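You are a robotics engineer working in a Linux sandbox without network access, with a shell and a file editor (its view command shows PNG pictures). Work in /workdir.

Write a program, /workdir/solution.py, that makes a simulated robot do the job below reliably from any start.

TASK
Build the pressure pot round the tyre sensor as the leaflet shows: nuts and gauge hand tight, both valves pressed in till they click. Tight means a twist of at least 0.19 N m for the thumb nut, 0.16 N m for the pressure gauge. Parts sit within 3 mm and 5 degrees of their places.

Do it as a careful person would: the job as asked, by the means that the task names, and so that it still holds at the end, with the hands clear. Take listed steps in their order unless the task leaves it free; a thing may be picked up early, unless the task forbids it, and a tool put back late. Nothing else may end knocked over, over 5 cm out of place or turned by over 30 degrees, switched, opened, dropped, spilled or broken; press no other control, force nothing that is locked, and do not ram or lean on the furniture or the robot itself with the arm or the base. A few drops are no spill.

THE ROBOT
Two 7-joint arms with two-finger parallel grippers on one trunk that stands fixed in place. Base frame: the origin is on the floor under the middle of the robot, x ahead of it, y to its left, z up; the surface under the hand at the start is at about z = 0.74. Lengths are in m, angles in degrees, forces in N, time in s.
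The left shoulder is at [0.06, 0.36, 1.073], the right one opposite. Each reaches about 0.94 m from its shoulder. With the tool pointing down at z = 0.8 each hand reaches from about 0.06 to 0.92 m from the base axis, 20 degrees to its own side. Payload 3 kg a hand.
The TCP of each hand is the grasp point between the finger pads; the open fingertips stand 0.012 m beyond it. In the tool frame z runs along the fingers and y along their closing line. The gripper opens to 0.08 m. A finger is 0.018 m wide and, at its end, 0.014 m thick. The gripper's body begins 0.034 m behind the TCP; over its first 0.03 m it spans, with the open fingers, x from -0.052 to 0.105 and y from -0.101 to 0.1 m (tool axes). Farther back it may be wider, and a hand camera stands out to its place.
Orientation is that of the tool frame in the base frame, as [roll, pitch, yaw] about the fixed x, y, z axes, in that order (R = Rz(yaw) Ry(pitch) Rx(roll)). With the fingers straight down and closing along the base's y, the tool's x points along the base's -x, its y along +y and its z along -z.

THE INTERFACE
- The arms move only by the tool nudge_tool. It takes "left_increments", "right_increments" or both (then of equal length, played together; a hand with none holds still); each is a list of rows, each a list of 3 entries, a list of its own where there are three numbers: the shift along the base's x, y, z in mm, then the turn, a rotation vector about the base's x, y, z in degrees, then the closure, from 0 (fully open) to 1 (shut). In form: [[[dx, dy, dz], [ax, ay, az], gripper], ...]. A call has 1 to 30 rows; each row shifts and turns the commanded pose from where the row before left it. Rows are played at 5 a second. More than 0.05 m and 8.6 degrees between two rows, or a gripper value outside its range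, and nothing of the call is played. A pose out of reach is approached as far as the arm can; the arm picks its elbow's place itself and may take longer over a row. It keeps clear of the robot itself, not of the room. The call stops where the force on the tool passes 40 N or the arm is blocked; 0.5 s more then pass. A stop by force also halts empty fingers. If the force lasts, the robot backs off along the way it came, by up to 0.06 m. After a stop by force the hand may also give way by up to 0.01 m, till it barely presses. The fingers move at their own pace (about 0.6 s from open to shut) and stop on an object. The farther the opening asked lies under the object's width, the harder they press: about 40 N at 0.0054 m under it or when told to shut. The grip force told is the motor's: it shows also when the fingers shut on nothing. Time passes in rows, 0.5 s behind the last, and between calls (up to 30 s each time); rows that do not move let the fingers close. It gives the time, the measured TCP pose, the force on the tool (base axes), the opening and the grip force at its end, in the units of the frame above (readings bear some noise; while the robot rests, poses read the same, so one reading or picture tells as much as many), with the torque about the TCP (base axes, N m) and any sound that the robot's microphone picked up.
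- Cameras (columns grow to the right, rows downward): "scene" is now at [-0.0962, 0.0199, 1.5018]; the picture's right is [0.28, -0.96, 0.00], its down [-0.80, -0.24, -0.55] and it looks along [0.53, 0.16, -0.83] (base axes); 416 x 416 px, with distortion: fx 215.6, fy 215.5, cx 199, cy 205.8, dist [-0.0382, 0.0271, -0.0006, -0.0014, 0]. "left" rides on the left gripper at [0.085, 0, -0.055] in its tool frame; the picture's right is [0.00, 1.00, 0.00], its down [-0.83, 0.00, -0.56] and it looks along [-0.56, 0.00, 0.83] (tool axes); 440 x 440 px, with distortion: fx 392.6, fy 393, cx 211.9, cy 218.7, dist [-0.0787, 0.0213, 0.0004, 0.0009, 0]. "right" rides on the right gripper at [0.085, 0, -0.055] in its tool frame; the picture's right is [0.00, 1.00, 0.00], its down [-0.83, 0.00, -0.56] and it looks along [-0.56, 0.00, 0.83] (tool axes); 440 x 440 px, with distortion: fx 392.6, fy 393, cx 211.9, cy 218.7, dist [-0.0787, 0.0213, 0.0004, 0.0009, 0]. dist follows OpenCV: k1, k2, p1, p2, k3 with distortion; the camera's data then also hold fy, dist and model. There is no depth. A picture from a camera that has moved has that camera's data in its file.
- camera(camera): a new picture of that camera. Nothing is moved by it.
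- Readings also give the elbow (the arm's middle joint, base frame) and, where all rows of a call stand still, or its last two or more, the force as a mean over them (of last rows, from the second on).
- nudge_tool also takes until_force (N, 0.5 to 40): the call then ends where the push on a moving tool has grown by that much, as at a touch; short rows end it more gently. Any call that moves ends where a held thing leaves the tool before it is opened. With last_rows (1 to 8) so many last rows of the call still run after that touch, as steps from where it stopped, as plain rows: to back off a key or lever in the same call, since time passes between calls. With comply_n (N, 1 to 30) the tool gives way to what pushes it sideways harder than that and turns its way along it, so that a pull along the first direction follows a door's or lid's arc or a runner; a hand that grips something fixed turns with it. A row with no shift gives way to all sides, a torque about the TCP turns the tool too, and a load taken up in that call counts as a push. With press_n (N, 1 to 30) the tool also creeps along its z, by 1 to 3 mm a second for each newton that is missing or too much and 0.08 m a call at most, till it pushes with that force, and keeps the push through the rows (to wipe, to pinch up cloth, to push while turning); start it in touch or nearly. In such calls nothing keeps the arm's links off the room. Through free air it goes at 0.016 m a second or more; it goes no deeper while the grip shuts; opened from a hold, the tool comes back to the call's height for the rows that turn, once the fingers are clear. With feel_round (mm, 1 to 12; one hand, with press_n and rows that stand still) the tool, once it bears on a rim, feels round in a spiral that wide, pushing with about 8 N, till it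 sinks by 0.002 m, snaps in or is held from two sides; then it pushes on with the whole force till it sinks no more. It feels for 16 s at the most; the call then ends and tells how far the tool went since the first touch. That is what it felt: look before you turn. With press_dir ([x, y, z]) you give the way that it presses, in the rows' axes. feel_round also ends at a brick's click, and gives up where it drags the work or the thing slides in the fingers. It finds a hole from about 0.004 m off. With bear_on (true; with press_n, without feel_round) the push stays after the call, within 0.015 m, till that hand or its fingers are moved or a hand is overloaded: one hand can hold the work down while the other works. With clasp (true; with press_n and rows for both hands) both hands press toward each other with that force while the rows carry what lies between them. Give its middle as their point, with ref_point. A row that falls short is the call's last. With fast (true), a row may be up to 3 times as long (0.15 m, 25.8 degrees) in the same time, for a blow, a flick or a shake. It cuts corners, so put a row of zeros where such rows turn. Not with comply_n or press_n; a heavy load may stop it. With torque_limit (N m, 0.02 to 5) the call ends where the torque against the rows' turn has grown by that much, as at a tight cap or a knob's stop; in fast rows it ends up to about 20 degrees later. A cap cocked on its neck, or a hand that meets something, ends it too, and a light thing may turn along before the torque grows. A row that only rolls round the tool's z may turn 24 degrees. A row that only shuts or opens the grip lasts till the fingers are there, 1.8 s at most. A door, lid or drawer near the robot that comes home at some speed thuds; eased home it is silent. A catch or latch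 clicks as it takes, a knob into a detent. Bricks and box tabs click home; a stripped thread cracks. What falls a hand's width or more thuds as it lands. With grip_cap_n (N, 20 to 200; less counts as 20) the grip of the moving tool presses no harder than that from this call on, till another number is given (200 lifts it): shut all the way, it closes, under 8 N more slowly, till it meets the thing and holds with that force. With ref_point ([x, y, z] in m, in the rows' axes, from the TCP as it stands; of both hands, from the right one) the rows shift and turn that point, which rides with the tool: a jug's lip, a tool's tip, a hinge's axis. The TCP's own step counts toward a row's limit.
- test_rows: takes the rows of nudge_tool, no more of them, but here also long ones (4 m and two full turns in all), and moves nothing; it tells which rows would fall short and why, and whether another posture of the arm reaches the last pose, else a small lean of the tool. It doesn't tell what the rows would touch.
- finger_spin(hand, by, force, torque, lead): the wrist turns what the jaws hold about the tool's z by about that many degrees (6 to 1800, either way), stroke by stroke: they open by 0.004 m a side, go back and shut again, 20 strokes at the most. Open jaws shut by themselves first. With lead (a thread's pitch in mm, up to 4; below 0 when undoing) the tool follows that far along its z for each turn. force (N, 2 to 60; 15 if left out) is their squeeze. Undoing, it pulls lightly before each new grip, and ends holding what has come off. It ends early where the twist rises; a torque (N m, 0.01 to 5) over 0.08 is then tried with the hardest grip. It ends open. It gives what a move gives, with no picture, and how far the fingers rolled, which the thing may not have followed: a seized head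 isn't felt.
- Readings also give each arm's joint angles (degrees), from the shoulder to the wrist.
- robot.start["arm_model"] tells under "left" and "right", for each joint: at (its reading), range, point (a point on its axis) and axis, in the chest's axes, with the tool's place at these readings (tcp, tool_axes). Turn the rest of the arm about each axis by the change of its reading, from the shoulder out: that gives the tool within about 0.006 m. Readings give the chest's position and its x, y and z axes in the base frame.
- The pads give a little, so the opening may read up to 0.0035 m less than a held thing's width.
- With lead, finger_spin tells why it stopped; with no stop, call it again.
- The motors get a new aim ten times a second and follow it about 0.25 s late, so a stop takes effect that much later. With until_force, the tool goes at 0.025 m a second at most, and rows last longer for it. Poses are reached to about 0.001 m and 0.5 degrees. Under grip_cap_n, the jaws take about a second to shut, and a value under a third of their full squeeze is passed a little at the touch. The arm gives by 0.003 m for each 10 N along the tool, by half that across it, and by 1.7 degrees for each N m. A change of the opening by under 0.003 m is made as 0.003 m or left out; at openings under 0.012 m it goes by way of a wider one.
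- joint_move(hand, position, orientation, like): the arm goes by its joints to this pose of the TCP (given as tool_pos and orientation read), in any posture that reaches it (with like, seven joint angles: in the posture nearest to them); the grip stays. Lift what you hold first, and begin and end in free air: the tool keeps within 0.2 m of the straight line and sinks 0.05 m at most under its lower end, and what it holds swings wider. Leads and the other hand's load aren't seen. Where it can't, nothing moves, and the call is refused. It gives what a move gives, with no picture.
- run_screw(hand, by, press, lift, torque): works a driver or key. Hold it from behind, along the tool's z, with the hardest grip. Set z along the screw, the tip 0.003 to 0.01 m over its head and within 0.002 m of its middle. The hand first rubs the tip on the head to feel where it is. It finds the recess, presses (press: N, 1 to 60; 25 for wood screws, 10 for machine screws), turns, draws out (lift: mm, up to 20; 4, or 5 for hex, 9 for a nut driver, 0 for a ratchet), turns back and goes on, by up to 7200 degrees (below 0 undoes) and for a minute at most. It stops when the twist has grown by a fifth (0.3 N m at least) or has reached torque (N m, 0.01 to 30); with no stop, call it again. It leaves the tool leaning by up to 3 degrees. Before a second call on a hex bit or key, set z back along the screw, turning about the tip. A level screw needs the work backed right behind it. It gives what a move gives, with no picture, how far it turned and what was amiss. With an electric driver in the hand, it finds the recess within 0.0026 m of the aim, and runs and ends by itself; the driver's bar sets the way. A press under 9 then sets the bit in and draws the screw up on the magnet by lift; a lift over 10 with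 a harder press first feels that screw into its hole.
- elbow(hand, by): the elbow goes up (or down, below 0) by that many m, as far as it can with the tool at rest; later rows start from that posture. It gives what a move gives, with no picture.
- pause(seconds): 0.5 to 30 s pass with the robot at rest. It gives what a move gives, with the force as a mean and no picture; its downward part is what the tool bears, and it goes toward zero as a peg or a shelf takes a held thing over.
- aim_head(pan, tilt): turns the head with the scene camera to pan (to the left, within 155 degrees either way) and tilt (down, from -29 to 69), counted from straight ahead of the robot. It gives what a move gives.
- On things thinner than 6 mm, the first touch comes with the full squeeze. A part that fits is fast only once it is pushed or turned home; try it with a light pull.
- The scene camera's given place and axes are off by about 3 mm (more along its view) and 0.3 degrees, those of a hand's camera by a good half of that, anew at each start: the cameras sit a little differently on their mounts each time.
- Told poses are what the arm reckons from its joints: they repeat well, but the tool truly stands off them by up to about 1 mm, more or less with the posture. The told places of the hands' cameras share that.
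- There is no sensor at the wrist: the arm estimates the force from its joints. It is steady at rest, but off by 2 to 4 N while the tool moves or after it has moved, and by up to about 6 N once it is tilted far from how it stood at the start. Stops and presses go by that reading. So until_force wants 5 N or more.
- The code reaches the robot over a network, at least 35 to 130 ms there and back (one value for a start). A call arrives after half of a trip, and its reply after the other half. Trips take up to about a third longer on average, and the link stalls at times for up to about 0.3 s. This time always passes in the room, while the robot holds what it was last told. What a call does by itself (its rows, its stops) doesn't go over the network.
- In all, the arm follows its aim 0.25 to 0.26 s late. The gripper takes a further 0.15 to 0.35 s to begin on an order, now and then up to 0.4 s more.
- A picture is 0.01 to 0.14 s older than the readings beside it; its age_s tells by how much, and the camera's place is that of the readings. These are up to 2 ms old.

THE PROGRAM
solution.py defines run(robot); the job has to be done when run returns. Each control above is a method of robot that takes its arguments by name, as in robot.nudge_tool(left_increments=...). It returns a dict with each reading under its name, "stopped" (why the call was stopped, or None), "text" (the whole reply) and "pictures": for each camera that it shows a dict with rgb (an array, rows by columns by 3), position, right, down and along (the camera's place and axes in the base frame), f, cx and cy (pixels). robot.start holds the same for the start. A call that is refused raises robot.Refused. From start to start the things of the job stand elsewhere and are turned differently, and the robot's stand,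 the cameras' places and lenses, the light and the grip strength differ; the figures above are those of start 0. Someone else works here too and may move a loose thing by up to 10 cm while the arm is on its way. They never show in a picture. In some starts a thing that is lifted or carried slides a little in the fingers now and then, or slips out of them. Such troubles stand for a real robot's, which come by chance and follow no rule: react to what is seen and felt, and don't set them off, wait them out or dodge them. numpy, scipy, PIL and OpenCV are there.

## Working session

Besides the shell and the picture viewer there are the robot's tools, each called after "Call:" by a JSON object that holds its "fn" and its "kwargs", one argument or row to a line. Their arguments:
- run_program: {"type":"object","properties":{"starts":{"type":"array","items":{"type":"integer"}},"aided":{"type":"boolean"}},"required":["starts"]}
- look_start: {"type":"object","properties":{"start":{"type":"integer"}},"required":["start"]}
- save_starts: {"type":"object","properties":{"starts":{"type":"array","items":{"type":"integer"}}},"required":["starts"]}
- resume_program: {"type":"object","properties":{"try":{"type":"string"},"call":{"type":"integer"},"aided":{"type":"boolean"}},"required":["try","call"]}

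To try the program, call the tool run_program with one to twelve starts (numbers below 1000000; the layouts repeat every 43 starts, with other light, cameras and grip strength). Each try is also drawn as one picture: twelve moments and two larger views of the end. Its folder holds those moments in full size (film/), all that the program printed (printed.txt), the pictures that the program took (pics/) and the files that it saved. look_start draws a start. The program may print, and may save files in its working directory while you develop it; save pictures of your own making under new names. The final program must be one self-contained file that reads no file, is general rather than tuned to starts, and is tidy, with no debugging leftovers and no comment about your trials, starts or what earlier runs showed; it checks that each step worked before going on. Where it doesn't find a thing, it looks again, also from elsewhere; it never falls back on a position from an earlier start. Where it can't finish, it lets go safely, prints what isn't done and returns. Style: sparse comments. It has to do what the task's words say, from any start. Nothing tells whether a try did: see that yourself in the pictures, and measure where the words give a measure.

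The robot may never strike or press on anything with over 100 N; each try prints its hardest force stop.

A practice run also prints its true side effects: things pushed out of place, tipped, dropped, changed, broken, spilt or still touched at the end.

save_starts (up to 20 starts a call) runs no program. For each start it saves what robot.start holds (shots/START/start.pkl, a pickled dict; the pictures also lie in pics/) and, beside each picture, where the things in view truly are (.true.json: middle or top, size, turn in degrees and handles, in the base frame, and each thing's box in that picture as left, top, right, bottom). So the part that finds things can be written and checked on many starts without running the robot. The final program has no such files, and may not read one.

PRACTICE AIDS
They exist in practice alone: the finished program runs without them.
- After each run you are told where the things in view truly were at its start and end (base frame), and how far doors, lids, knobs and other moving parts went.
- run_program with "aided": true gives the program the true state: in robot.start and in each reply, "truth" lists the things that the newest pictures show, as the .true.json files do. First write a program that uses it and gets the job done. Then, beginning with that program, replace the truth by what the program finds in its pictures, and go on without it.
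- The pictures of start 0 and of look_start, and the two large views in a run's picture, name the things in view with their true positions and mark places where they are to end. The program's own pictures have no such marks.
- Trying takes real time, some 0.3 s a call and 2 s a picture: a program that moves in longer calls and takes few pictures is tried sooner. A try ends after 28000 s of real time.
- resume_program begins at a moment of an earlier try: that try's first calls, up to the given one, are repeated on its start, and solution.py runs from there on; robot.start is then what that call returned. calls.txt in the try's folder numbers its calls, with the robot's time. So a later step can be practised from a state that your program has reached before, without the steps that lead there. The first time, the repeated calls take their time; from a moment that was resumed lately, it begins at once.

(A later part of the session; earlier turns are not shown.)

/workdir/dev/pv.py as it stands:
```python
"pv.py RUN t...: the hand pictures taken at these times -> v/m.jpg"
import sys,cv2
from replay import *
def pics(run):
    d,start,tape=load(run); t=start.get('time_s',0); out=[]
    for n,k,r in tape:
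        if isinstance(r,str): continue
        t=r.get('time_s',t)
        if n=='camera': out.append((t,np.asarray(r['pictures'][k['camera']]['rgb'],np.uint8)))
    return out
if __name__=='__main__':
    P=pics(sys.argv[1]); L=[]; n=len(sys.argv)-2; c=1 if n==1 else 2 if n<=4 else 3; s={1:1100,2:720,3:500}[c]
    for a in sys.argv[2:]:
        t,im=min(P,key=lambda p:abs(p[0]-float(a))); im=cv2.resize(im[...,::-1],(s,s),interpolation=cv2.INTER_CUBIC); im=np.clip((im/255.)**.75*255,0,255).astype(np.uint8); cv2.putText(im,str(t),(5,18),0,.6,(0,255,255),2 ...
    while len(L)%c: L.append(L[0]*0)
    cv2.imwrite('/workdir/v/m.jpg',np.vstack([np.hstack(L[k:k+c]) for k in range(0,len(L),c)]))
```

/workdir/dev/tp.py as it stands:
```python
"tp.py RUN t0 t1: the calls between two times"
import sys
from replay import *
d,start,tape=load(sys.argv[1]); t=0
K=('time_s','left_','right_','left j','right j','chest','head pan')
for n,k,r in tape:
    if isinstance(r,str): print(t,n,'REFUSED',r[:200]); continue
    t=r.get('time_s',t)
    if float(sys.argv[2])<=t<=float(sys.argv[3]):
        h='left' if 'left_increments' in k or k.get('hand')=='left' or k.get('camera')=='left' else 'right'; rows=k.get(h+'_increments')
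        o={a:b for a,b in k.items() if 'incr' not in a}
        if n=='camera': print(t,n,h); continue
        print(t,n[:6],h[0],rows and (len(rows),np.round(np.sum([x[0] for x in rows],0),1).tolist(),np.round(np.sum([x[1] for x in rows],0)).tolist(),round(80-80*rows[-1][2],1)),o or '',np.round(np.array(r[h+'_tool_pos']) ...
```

View /workdir/v/m1.jpg

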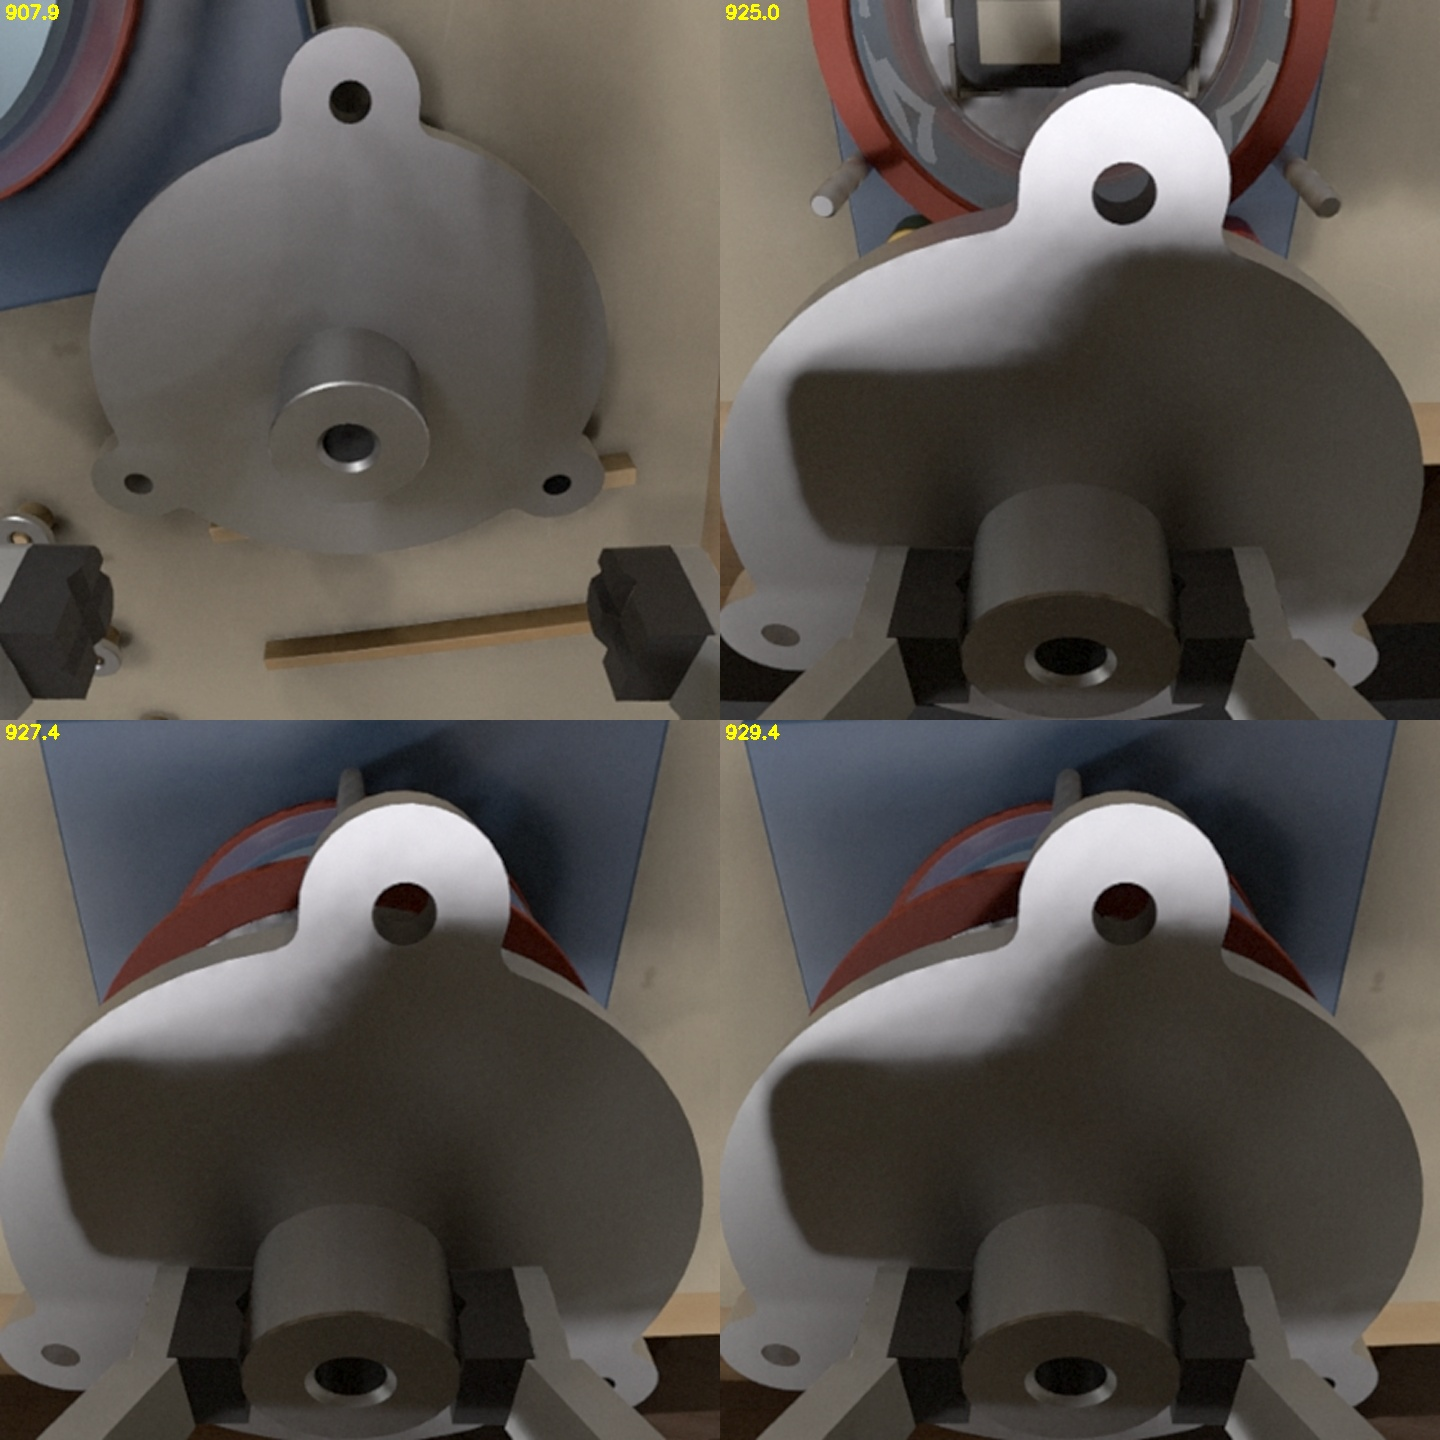

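View /workdir/v/m.jpg

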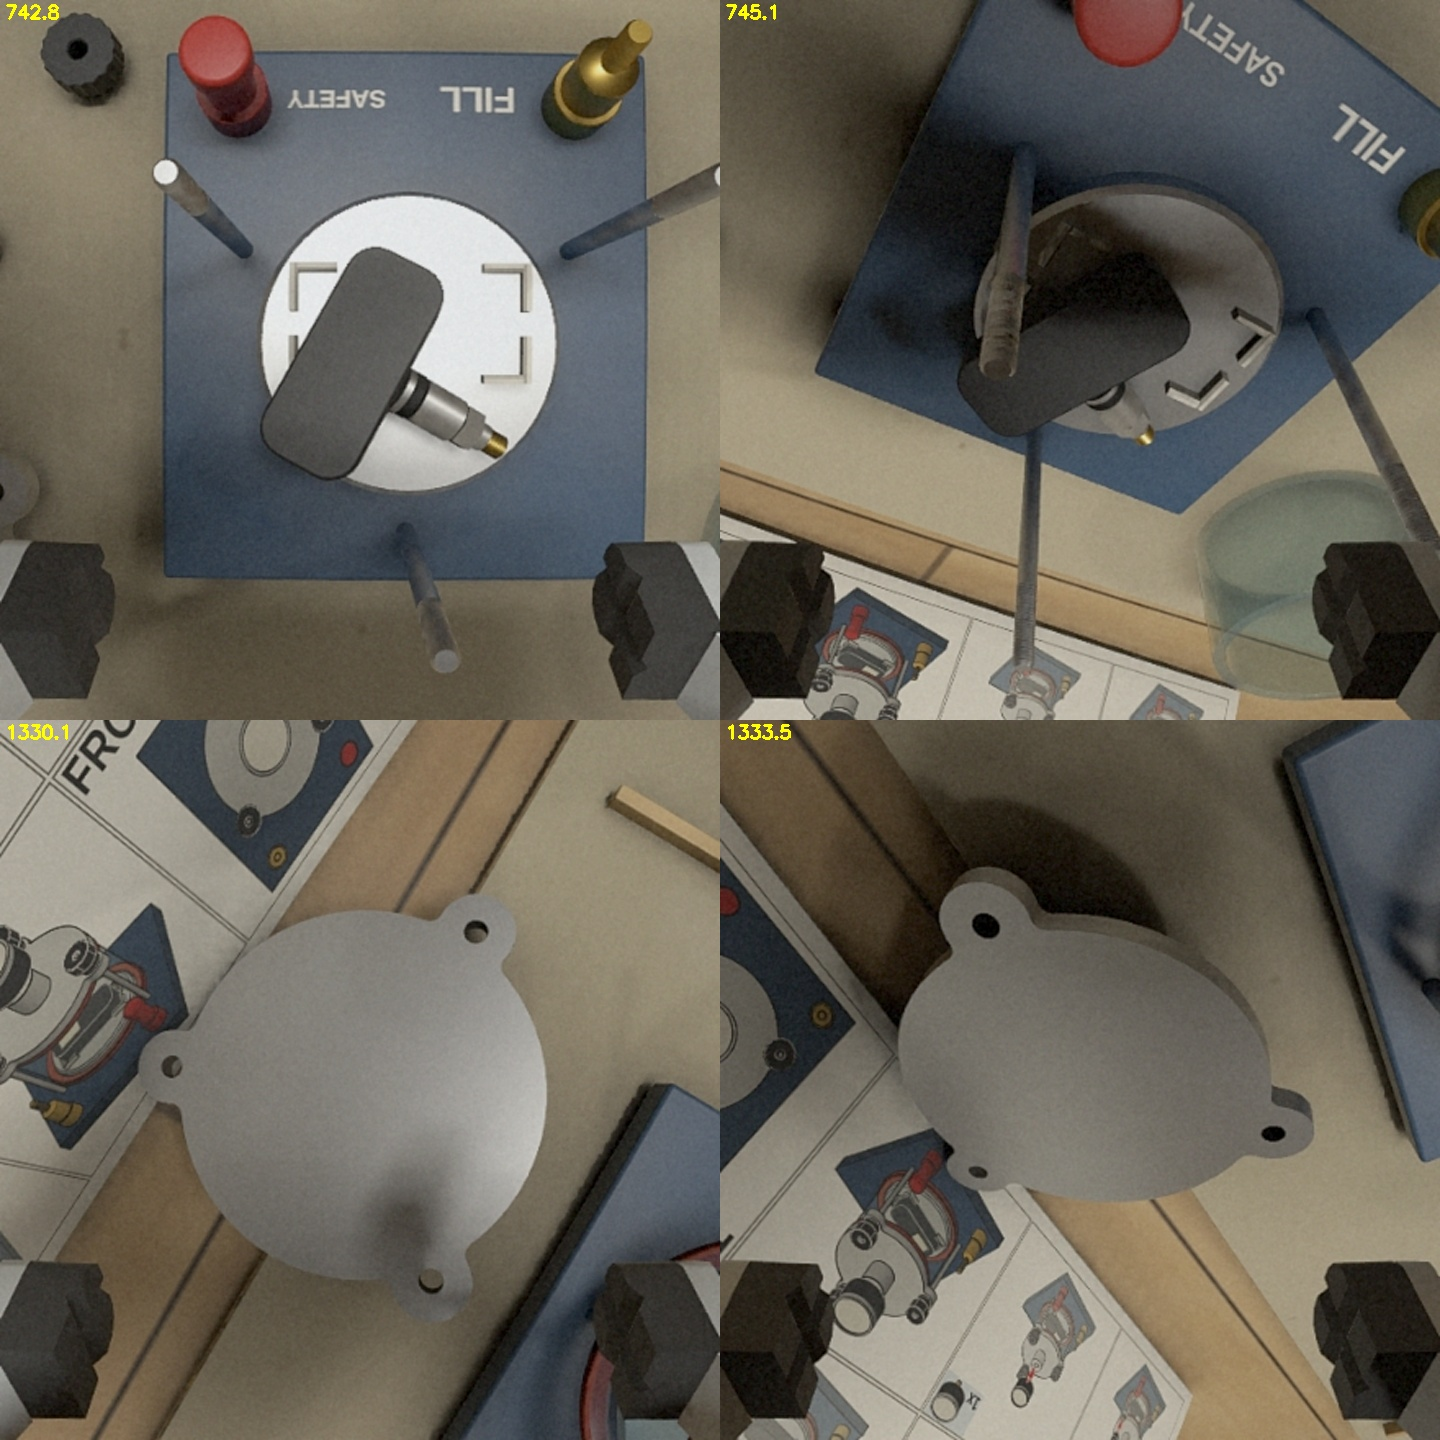

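```bash
cd /workdir/dev; cat sub.py; cat off.py; cat x_dev.py; cat x_drop.py; cat x_fast.py; cat x_end.py; cat build.py
```

```text
def sub(p,a,b):
    p='/workdir/src/'+p if '/' not in p else p
    s=open(p).read(); assert s.count(a)==1,(p,s.count(a),a); open(p,'w').write(s.replace(a,b))
def meth(p,name,new,indent='    '):
    "replace a def (up to the next def/class of the same or lower indent) by new text"
    import re
    p='/workdir/src/'+p; L=open(p).read().split('\n')
    i=[k for k,l in enumerate(L) if l.startswith(indent+'def '+name+'(')]; assert len(i)==1,(name,i); i=i[0]; k=i+1
    while k<len(L) and (not L[k].strip() or L[k].startswith(indent+' ')): k+=1
    while not L[k-1].strip(): k-=1
    L[i:k]=new.strip('\n').split('\n') if new.strip() else []
    open(p,'w').write('\n'.join(L))
"offline job from a kept state, with the current sources"
from replay import *
import glob
def job(run,name,cls='Builder'):
    g={}; src='\n\n'.join(open(f).read() for f in sorted(glob.glob('/workdir/src/*.py'))+['/workdir/dev/x_dev.py']); exec(compile(src,'src','exec'),g)
    d,start,tape=load(run)
    class R: pass
    r=R(); r.start=dict(start); r.start.setdefault('time_s',0)
    if 'chest position' not in r.start: r.start.update([x for n,k,x in tape if isinstance(x,dict) and 'time_s' in x][0])
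    return g,g['restore'](r,g[cls],d+'/'+name+'.pkl')
def views(g,j,run,*ts):
    "the hand views of a run nearest to these times"
    d,start,tape=load(run); st=start; out=[]
    for n,a,r in tape:
        if isinstance(r,str): continue
        if 'time_s' in r: st=r
        if n=='camera' and a['camera']!='scene': out.append((st,a['camera'],r['pictures'][a['camera']]))
    if not ts: return [o[0]['time_s'] for o in out]
    V=[]
    for t in ts:
        st,h,p=min(out,key=lambda o:abs(o[0]['time_s']-t)); j.link.state=st; V.append(g['View'](p,j.arms[h=='left']))
    return V
import pickle,time,os,json
TRUTH=[None]; CLOCK=[None]; CAP=[2200,4200]
import builtins
def log(*a):
    if os.environ.get('OFFLINE') or not os.path.exists('solution.py') or os.getcwd()=='/workdir': return builtins.print(*a)
    with open('log.txt','a') as f: builtins.print('%4d'%(CLOCK[0].state.get('time_s',0) if CLOCK[0] else 0),*a,file=f)
def print(*a,**k): builtins.print(int(CLOCK[0].state.get('time_s',0)) if CLOCK[0] else 0,*a); os.path.exists('log.txt') and log('>>',*a)
KNOWN=('time_s','left_','right_','left j','right j','chest','head pan')
def news(r): return ' | '.join(l for l in r['text'].split('\n') if not l.startswith(KNOWN))
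def keep(job,name):
    name='k%02d_%s'%(getattr(job,'step',0),name)
    while os.path.exists(name+'.pkl'): name+='+'
    w=job.world; out={'arm_model':job.model,'world':(w.board,w.leaflet,w.brink),'things':[{k:v for k,v in vars(t).items() if k not in('shape','views')} for t in w.things],
      'step':getattr(job,'step',0),'time':job.link.state['time_s'],'calls':job.link.robot.n,
      'arms':[(a.mount,a.tint,a.aim,a.closure,a.held and a.held.kind,a.hold,a.grasp and vars(a.grasp)) for a in job.arms]}
    pickle.dump(out,open(name+'.pkl','wb'))
def restore(robot,cls,f):
    d=pickle.load(open(f,'rb')); robot.start.setdefault('arm_model',d['arm_model']); robot.n=d.get('calls',0)
    if 'time_s' not in robot.start: robot.start=dict(robot.pause(seconds=.5),arm_model=d['arm_model'])
    job=cls(robot); job.model=d['arm_model']; w=job.world; w.board,w.leaflet,w.brink=d['world']; job.step=d.get('step',0); CLOCK[0]=job.link
    for v in d['things']: t=Thing(v['kind'],v['T']); v.pop('shape',0); vars(t).update(v); w.things.append(t)
    for a,(m,tint,aim,c,held,hold,g) in zip(job.arms,d['arms']):
        a.mount,a.tint,a.aim,a.closure,a.hold=m,tint,aim,c,hold; a.aim=aim if np.linalg.norm(aim[:3,3]-a.tool[:3,3])<2 else (print('REPLAY OFF',a.name,six(inv(aim)@a.tool)),a.tool)[1]; a.held=held and Thing(held,np.eye(4))
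        if g: a.grasp=Hold(None,0,0); vars(a.grasp).update(g)
    return job
def fresh(robot,cls):
    j=cls(robot); j.model=robot.start['arm_model']; CLOCK[0]=j.link; return j
r1=lambda x,n=1:np.round(x,n).tolist()
def six(T): return r1(np.r_[T[:3,3],rotvec(T[:3,:3])])
def snap(name,view,bodies,half=None):
    im=cv2.resize(np.clip(view.rgb[...,::-1]*120/np.median(view.rgb),0,255).astype(np.uint8),None,fx=2,fy=2,interpolation=cv2.INTER_CUBIC)
    view=copy.copy(view); view.covers=view.covers[:1]
    for k,(shape,T) in enumerate(bodies):
        for u in Trace(view,shape,T,3,[b for j,b in enumerate(bodies) if j!=k],4).uv: cv2.circle(im,tuple(np.round((u*2+.5)*8).astype(int)),6,(0,255,0),-1,cv2.LINE_AA,3)
    cv2.imwrite(name+'.jpg',im,[cv2.IMWRITE_JPEG_QUALITY,88])
class Tape:
    def __init__(s,robot): s.r=robot; s.start=robot.start; s.Refused=robot.Refused; s.tape=[]; s.n=0
    def __getattr__(s,name):
        def f(**k):
            s.n+=1
            if s.n>CAP[0] or CLOCK[0] and CLOCK[0].state.get('time_s',0)>CAP[1]: raise SystemError('CAP')
            try: r=getattr(s.r,name)(**k)
            except s.Refused as e: s.tape.append((name,k,str(e))); raise
            s.tape.append((name,k,r)); TRUTH[0]=r.get('truth') or TRUTH[0]; return r
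        return f
def taped(fn):
    def run(robot):
        t=Tape(robot)
        if getattr(robot,'offline',0)==1: return fn(t)
        try: fn(t)
        except Exception as e:
            import traceback; print('CRASH',repr(e),' < '.join('%s:%d'%(f.name,f.lineno) for f in traceback.extract_tb(e.__traceback__)[::-1][:6]))
        finally:
            pickle.dump((t.start,t.tape[:400]),open('tape.pkl','wb'))
            for k in range(400,len(t.tape),400): pickle.dump(t.tape[k:k+400],open('tape%d.pkl'%(k//400),'wb'))
    return run
def where(e):
    import traceback; return ' < '.join(f.name for f in traceback.extract_tb(e.__traceback__)[::-1][:5])
def begin(j): j.model=j.link.state['arm_model']; CLOCK[0]=j.link
def epilogue(j): pass

NAMES={'base':'pot base','seal':'rubber seal','tube':'pot tube','lid':'pot lid','gauge':'pressure gauge','sensor':'sealed tyre sensor','safety valve':'safety valve','filler valve':'filler valve','washer':'thick washer','nut':'thumb nut'}
def true_of(thing):
    T=TRUTH[0]; T=T.get('things',T) if isinstance(T,dict) else T
    return min((t for t in T or [] if t['name']==NAMES[thing.kind]),key=lambda t:np.linalg.norm(np.array(t['centre'])*1e3-thing.centre),default=None)
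def versus(thing):
    try:
        t=true_of(thing)
        return '' if not t else 'TRUE d=%s tilt %s/%d yaw %s z %s'%(r1(thing.centre-1e3*np.array(t['centre'])),t['tilt'],angle(thing.T[:3,2],Z),t['yaw'],t['centre'][2])
    except Exception as e: return repr(e)
DROP={'rows':None,'left':{},'rng':None}
TIMES={'sensor':1.5,'seal':.5,'tube':1,'lid':1.5,'washer':1,'nut':0.7,'gauge':2,'safety valve':.4,'filler valve':.4}
_play=Arm.play
def _dplay(self,poses,**o):
    k=DROP['rows']
    if k is not None and self.held:
        if o: k=0; poses=[self.aim]
        if len(poses)>k:
            DROP['rows']=None; chunk=poses[:min(k+3,30)]; rows=self.rows(chunk); wide=float(np.clip(1-(self.opening+16)/80,0,1))
            for r in rows[min(k,len(rows)-1):]: r[2]=wide
            self.link.call('nudge_tool',**{self.name+'_increments':rows}); self.closure=wide; self.aim=self.tool
            self.link.call('pause',seconds=.5)
            log('DROPPED',self.held.kind,six(self.tool@self.hold)); raise Slipped('dropped '+self.held.kind)
        DROP['rows']=k-len(poses)
    return _play(self,poses,**o)
Arm.play=_dplay
_fetch=Handler.fetch
def _dfetch(self,thing,goal):
    arm=_fetch(self,thing,goal); rng=DROP['rng']=DROP['rng'] or np.random.default_rng(int(abs(self.world.board[0,3])*1000))
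    n=DROP['left'].setdefault(id(thing),int(TIMES[thing.kind]+rng.random()))
    if n: DROP['left'][id(thing)]=n-1; DROP['rows']=int(rng.integers(1,13))
    return arm
Handler.fetch=_dfetch
_again=Finder.find_again
def _dagain(self,thing,effort=0):
    try: _again(self,thing,effort)
    finally: log('AGAIN',thing.kind,six(thing.T),versus(thing))
Finder.find_again=_dagain
_rec=Builder.recover
def _drec(self,thing,seat):
    DROP['rows']=None; t0=DROP.setdefault(('t',self.step),self.link.state['time_s'])
    if self.link.state['time_s']-t0>(330 if thing.kind=='gauge' else 260): raise KeyError
    _rec(self,thing,seat)
Builder.recover=_drec
_see=Builder.see_through
def _dsee(self,thing,seat,put,finish):
    try: _see(self,thing,seat,put,finish)
    except (KeyError,Trouble):
        print('GAVE UP',thing.kind,versus(thing)); keep(self,'gaveup')
        for arm in self.arms:
            if arm.held: self.withdraw()
        t=true_of(thing)
        if t and thing.seat is None:
            thing.T=shifted(thing.T,np.array(t['centre'])*1e3-thing.centre)
            with contextlib.suppress(Trouble): self.two_views(thing)
        if thing.kind in('tube','lid','seal'): self.step=12
        if thing.kind in('washer','nut') and thing.seat is None: thing.kind+=''; thing.seat=inv(self.base.T)@thing.T
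Builder.see_through=_dsee
def _dbuild(self):
    S=self.steps()
    while self.step<len(S):
        kind,place,put,finish=S[self.step]; log("STEP",self.step,kind); keep(self,'step')
        self.see_through(self.loose(kind),pose(place),put,finish); self.step+=1
Builder.build=_dbuild
CAP[:]=[2000,2500]
def _run_down(self, arm, thing):
    arm.grip(HOLDS[thing.kind][0].width + 8); self.release(arm, HOLDS[thing.kind][0].width + 8)
def _check(self, thing, seat):
    thing.seat = shifted(thing.seat, 3 * Z); off = self.inspect(thing)
    if np.linalg.norm(off[:2, 3]) > 3 or angle(off[:3, 2], Z) > 8:
        thing.seat = None
        raise Trouble(f"the {thing.kind} is not on its thread")
    thing.seat = shifted(thing.seat, off[2, 3] * Z); thing.T = self.base.T @ thing.seat
Builder.run_down=_run_down; Builder.check_thread=_check
_steps=Builder.steps
Builder.steps=lambda j:[s for s in _steps(j) if s[3]!=j.tighten]
_thread=Builder.start_thread
def _fthread(self,thing,seat):
    if thing.kind!='gauge': return _thread(self,thing,seat)
    arm,seat=self.bring(thing,seat,LID_LEVEL+LID_TOP-seat[2,3]); self.lower(arm,seat,2)
    thing.seat,thing.T,arm.held=seat,self.base.T@seat,None; self.world.things.append(thing); return arm
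Builder.start_thread=_fthread
CAP[:]=[1500,2200]
run=taped(run)
import sys,glob
final='--final' in sys.argv; args=[a for a in sys.argv[1:] if a!='--final']
skip=[a[1:] for a in args if a.startswith('-')]
parts=[open(f).read().strip('\n') for f in sorted(glob.glob('/workdir/src/*.py')) if not any(f.split('/')[-1].startswith(k) for k in skip)]
parts+=[open('/workdir/dev/'+a).read().strip('\n') for a in args if not a.startswith('-')]
text='\n\n\n'.join(parts)+'\n'
if final: text=''.join(l for l in text.splitlines(True) if not l.rstrip().endswith('#D'))
compile(text,'solution.py','exec')
open('/workdir/solution.py','w').write(text)
```

```bash
cd /workdir/dev; python3 tp.py 042_start17 700 800 | cut -c1-220 | head -70; python3 pv.py 042_start17 756 759 768 781
```

```text
701.6 nudge_ r (8, [-20.0, 86.2, 98.3], [0.0, -0.0, 40.0], 47.3)  [674.2, -51.4, 911.2] F [0.6, -2.0, 0.1] Tz -0.07 w 47.5 0.1 heard: thud
702.7 pause r None {'seconds': 0.5} [674.3, -51.3, 911.2] F [0.6, -1.8, 0.1] Tz -0.04 w 47.5 0.2 
703.9 nudge_ r (1, [0.0, 0.0, 0.0], [0.0, 0.0, 0.0], 55.5)  [674.3, -51.3, 911.2] F [0.6, -1.8, 0.1] Tz -0.03 w 55.4 0.1 
704.8 nudge_ r (2, [-0.0, -0.0, 14.0], [0.0, -0.0, -0.0], 55.5)  [674.4, -51.2, 924.7] F [0.3, -0.8, -0.3] Tz -0.17 w 55.4 0.2 
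705.8 nudge_ r (2, [-0.0, -0.1, 31.0], [0.0, -0.0, -0.0], 55.5)  [674.3, -51.6, 955.9] F [1.3, -1.2, -0.4] Tz -0.06 w 55.4 0.0 
707.3 nudge_ r (1, [0.0, 0.0, 0.0], [0.0, 0.0, 0.0], 80.0) {'grip_cap_n': 200} [674.3, -51.7, 956.0] F [1.2, -1.2, 0.2] Tz -0.07 w 79.9 0.2 
710.0 nudge_ r (8, [18.7, -33.2, 52.1], [21.0, 31.0, -52.0], 80.0)  [693.5, -84.2, 1008.1] F [-1.7, 1.0, -0.9] Tz -0.08 w 79.9 0.2 
710.0 camera right
711.9 nudge_ r (4, [-57.8, 104.7, -75.1], [-0.0, -0.0, -0.0], 80.0)  [635.2, 20.9, 932.6] F [-0.6, -1.7, 0.6] Tz -0.1 w 79.9 0.1 
711.9 camera right
715.0 nudge_ r (7, [-78.8, 67.9, -10.5], [-29.0, -28.0, 28.0], 80.0)  [556.3, 87.9, 921.7] F [0.6, -1.2, -0.4] Tz -0.03 w 79.9 0.0 
715.0 camera right
717.8 nudge_ r (7, [143.4, -201.5, -34.1], [29.0, 28.0, -28.0], 80.0)  [698.6, -112.2, 888.5] F [0.6, -0.6, -1.0] Tz -0.1 w 79.9 0.1 
717.8 camera right
720.0 nudge_ r (7, [-52.7, 53.0, 0.3], [-29.0, -28.0, 28.0], 80.0)  [647.0, -60.8, 888.0] F [0.3, -1.4, -0.2] Tz 0.03 w 79.9 0.1 
720.0 camera right
730.5 nudge_ r (13, [32.3, -24.8, -58.4], [2.0, 1.0, 104.0], 80.0)  [679.7, -84.5, 828.7] F [-0.2, -1.3, -1.1] Tz -0.09 w 79.9 0.0 
730.5 camera right
732.2 nudge_ r (1, [0.0, 0.0, 0.0], [0.0, 0.0, 0.0], 48.0)  [679.6, -84.9, 828.8] F [0.0, -1.1, -0.6] Tz -0.1 w 48.1 0.1 
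733.0 nudge_ r (1, [0.2, 0.5, -7.5], [0.0, 0.0, 0.0], 48.0)  [679.5, -84.8, 821.5] F [0.8, -0.6, 0.9] Tz -0.1 w 48.1 0.1 
735.3 nudge_ r (9, [0.5, 2.9, -32.9], [-0.0, -0.0, -0.0], 48.0) {'until_force': 9} [680.9, -82.0, 788.1] F [0.5, -0.2, 0.5] Tz 0.04 w 48.1 0.1 
736.7 nudge_ r (4, [0.1, 0.4, -4.0], [-0.0, 0.0, 0.0], 48.0) {'until_force': 9} [680.5, -80.8, 784.3] F [1.2, -0.7, 0.6] Tz 0.05 w 48.1 0.2 
737.4 nudge_ r (1, [-0.3, -0.4, 1.4], [0.0, -0.0, -0.0], 48.0)  [680.5, -81.9, 785.5] F [1.3, -0.3, 0.0] Tz 0.04 w 48.1 0.1 
738.2 nudge_ r (1, [-0.3, 0.4, 0.6], [0.0, 0.0, 0.0], 48.0)  [679.9, -81.9, 786.3] F [0.6, -0.9, -0.1] Tz 0.0 w 48.1 0.1 
739.9 nudge_ r (1, [0.0, 0.0, 0.0], [0.0, 0.0, 0.0], 0.0) {'grip_cap_n': 200} [680.0, -81.9, 786.2] F [0.6, -1.0, -0.1] Tz -0.02 w 31.3 37.9 
741.2 nudge_ r (4, [0.0, 0.0, 30.0], [-0.0, -0.0, -0.0], 0.0)  [679.4, -81.5, 815.5] F [0.7, -0.3, -3.9] Tz -0.1 w 31.3 38.4 
743.6 nudge_ r (8, [-14.5, 184.3, 112.4], [-5.0, 2.0, -29.0], 0.0)  [665.1, 103.2, 927.8] F [0.9, -1.7, -3.6] Tz -0.14 w 31.3 38.5 
743.6 camera right
745.9 nudge_ r (3, [-49.6, -49.3, -40.6], [-0.0, 0.0, 0.0], 47.3)  [616.4, 54.7, 887.5] F [1.9, -1.6, -0.3] Tz -0.01 w 47.5 0.0 
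747.0 pause r None {'seconds': 0.5} [616.5, 54.7, 887.5] F [1.9, -1.5, -0.3] Tz -0.01 w 47.5 0.0 
748.1 nudge_ r (1, [0.0, 0.0, 0.0], [0.0, 0.0, 0.0], 55.5)  [616.5, 54.7, 887.6] F [1.9, -1.5, -0.3] Tz -0.01 w 55.4 0.1 
749.4 nudge_ r (3, [0.1, 0.0, 14.0], [0.0, -0.0, 0.0], 55.5)  [616.4, 54.6, 901.1] F [-0.2, -0.6, -2.4] Tz -0.13 w 55.4 0.1 
750.4 nudge_ r (2, [0.1, 0.0, 31.0], [0.0, -0.0, 0.0], 55.5)  [616.9, 55.0, 932.9] F [0.5, -1.8, -0.2] Tz -0.02 w 55.4 0.1 
751.5 nudge_ r (1, [0.0, 0.0, 0.0], [0.0, 0.0, 0.0], 80.0) {'grip_cap_n': 200} [616.7, 55.0, 933.0] F [0.2, -1.8, 0.0] Tz -0.02 w 79.9 0.1 
754.6 nudge_ r (10, [33.0, -19.9, 0.6], [-2.0, 40.0, -70.0], 80.0)  [648.8, 34.8, 934.0] F [0.5, 0.3, -0.5] Tz 0.1 w 79.9 0.0 
754.6 camera right
756.4 nudge_ r (5, [-93.0, 53.7, -10.5], [-20.0, -34.0, 0.0], 80.0)  [557.2, 87.2, 923.0] F [0.3, -1.8, -0.8] Tz -0.09 w 79.9 0.0 
756.4 camera right
758.9 nudge_ r (5, [92.7, -54.2, 31.8], [20.0, 34.0, -0.0], 80.0)  [648.7, 34.3, 954.8] F [0.5, -1.9, -1.0] Tz -0.06 w 79.9 0.0 
758.9 camera right
761.6 nudge_ r (5, [-67.0, 38.7, 0.3], [-20.0, -34.0, -0.0], 80.0)  [582.0, 72.6, 956.4] F [0.3, -1.4, -1.8] Tz -0.04 w 79.9 0.0 
761.6 camera right
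764.8 nudge_ r (5, [69.4, -39.5, -7.0], [20.0, 34.0, 0.0], 80.0)  [651.5, 33.3, 950.9] F [-0.8, -0.7, -0.1] Tz -0.1 w 79.9 0.1 
764.8 camera right
766.6 nudge_ r (5, [-67.0, 38.7, 0.3], [-20.0, -34.0, -0.0], 80.0)  [585.5, 70.3, 949.9] F [0.8, -1.2, -2.1] Tz -0.09 w 79.9 0.1 
766.6 camera right
775.8 nudge_ r (5, [66.5, -38.4, 60.2], [20.0, 34.0, -0.0], 80.0)  [650.5, 32.8, 1009.1] F [-0.9, 0.3, -1.0] Tz 0.0 w 79.9 0.1 
775.8 camera right
779.4 nudge_ r (4, [66.8, 5.3, -81.8], [0.0, -0.0, -30.0], 80.0)  [718.1, 38.2, 927.9] F [-2.2, -0.3, 0.1] Tz -0.14 w 79.9 0.0 
779.4 camera right
781.6 nudge_ r (7, [-52.7, 53.0, 0.3], [-29.0, -28.0, 28.0], 80.0)  [666.0, 90.7, 927.9] F [0.5, -0.4, 0.0] Tz -0.07 w 79.9 0.1 
781.6 camera right
791.9 nudge_ r (12, [-107.9, -426.7, 61.5], [20.0, 34.0, -0.0], 80.0)  [556.6, -336.4, 989.0] F [0.2, 0.1, -1.3] Tz 0.02 w 79.9 0.0 
791.9 camera right
793.7 nudge_ r (5, [160.0, -1.0, -0.0], [-0.0, -0.0, -0.0], 80.0)  [717.1, -336.7, 989.8] F [-2.0, -0.7, -1.7] Tz -0.15 w 79.9 0.0 
793.7 camera right
795.7 nudge_ r (6, [-12.6, 215.9, -0.0], [0.0, -0.0, -30.0], 80.0)  [704.6, -121.0, 989.4] F [-1.0, 0.0, 0.8] Tz 0.01 w 79.9 0.0 
795.7 camera right
798.0 nudge_ r (4, [-160.0, 1.0, 0.0], [-0.0, -0.0, -0.0], 80.0)  [544.7, -119.7, 989.0] F [-1.4, 0.1, -1.0] Tz -0.17 w 79.9 0.1 
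798.0 camera right
```

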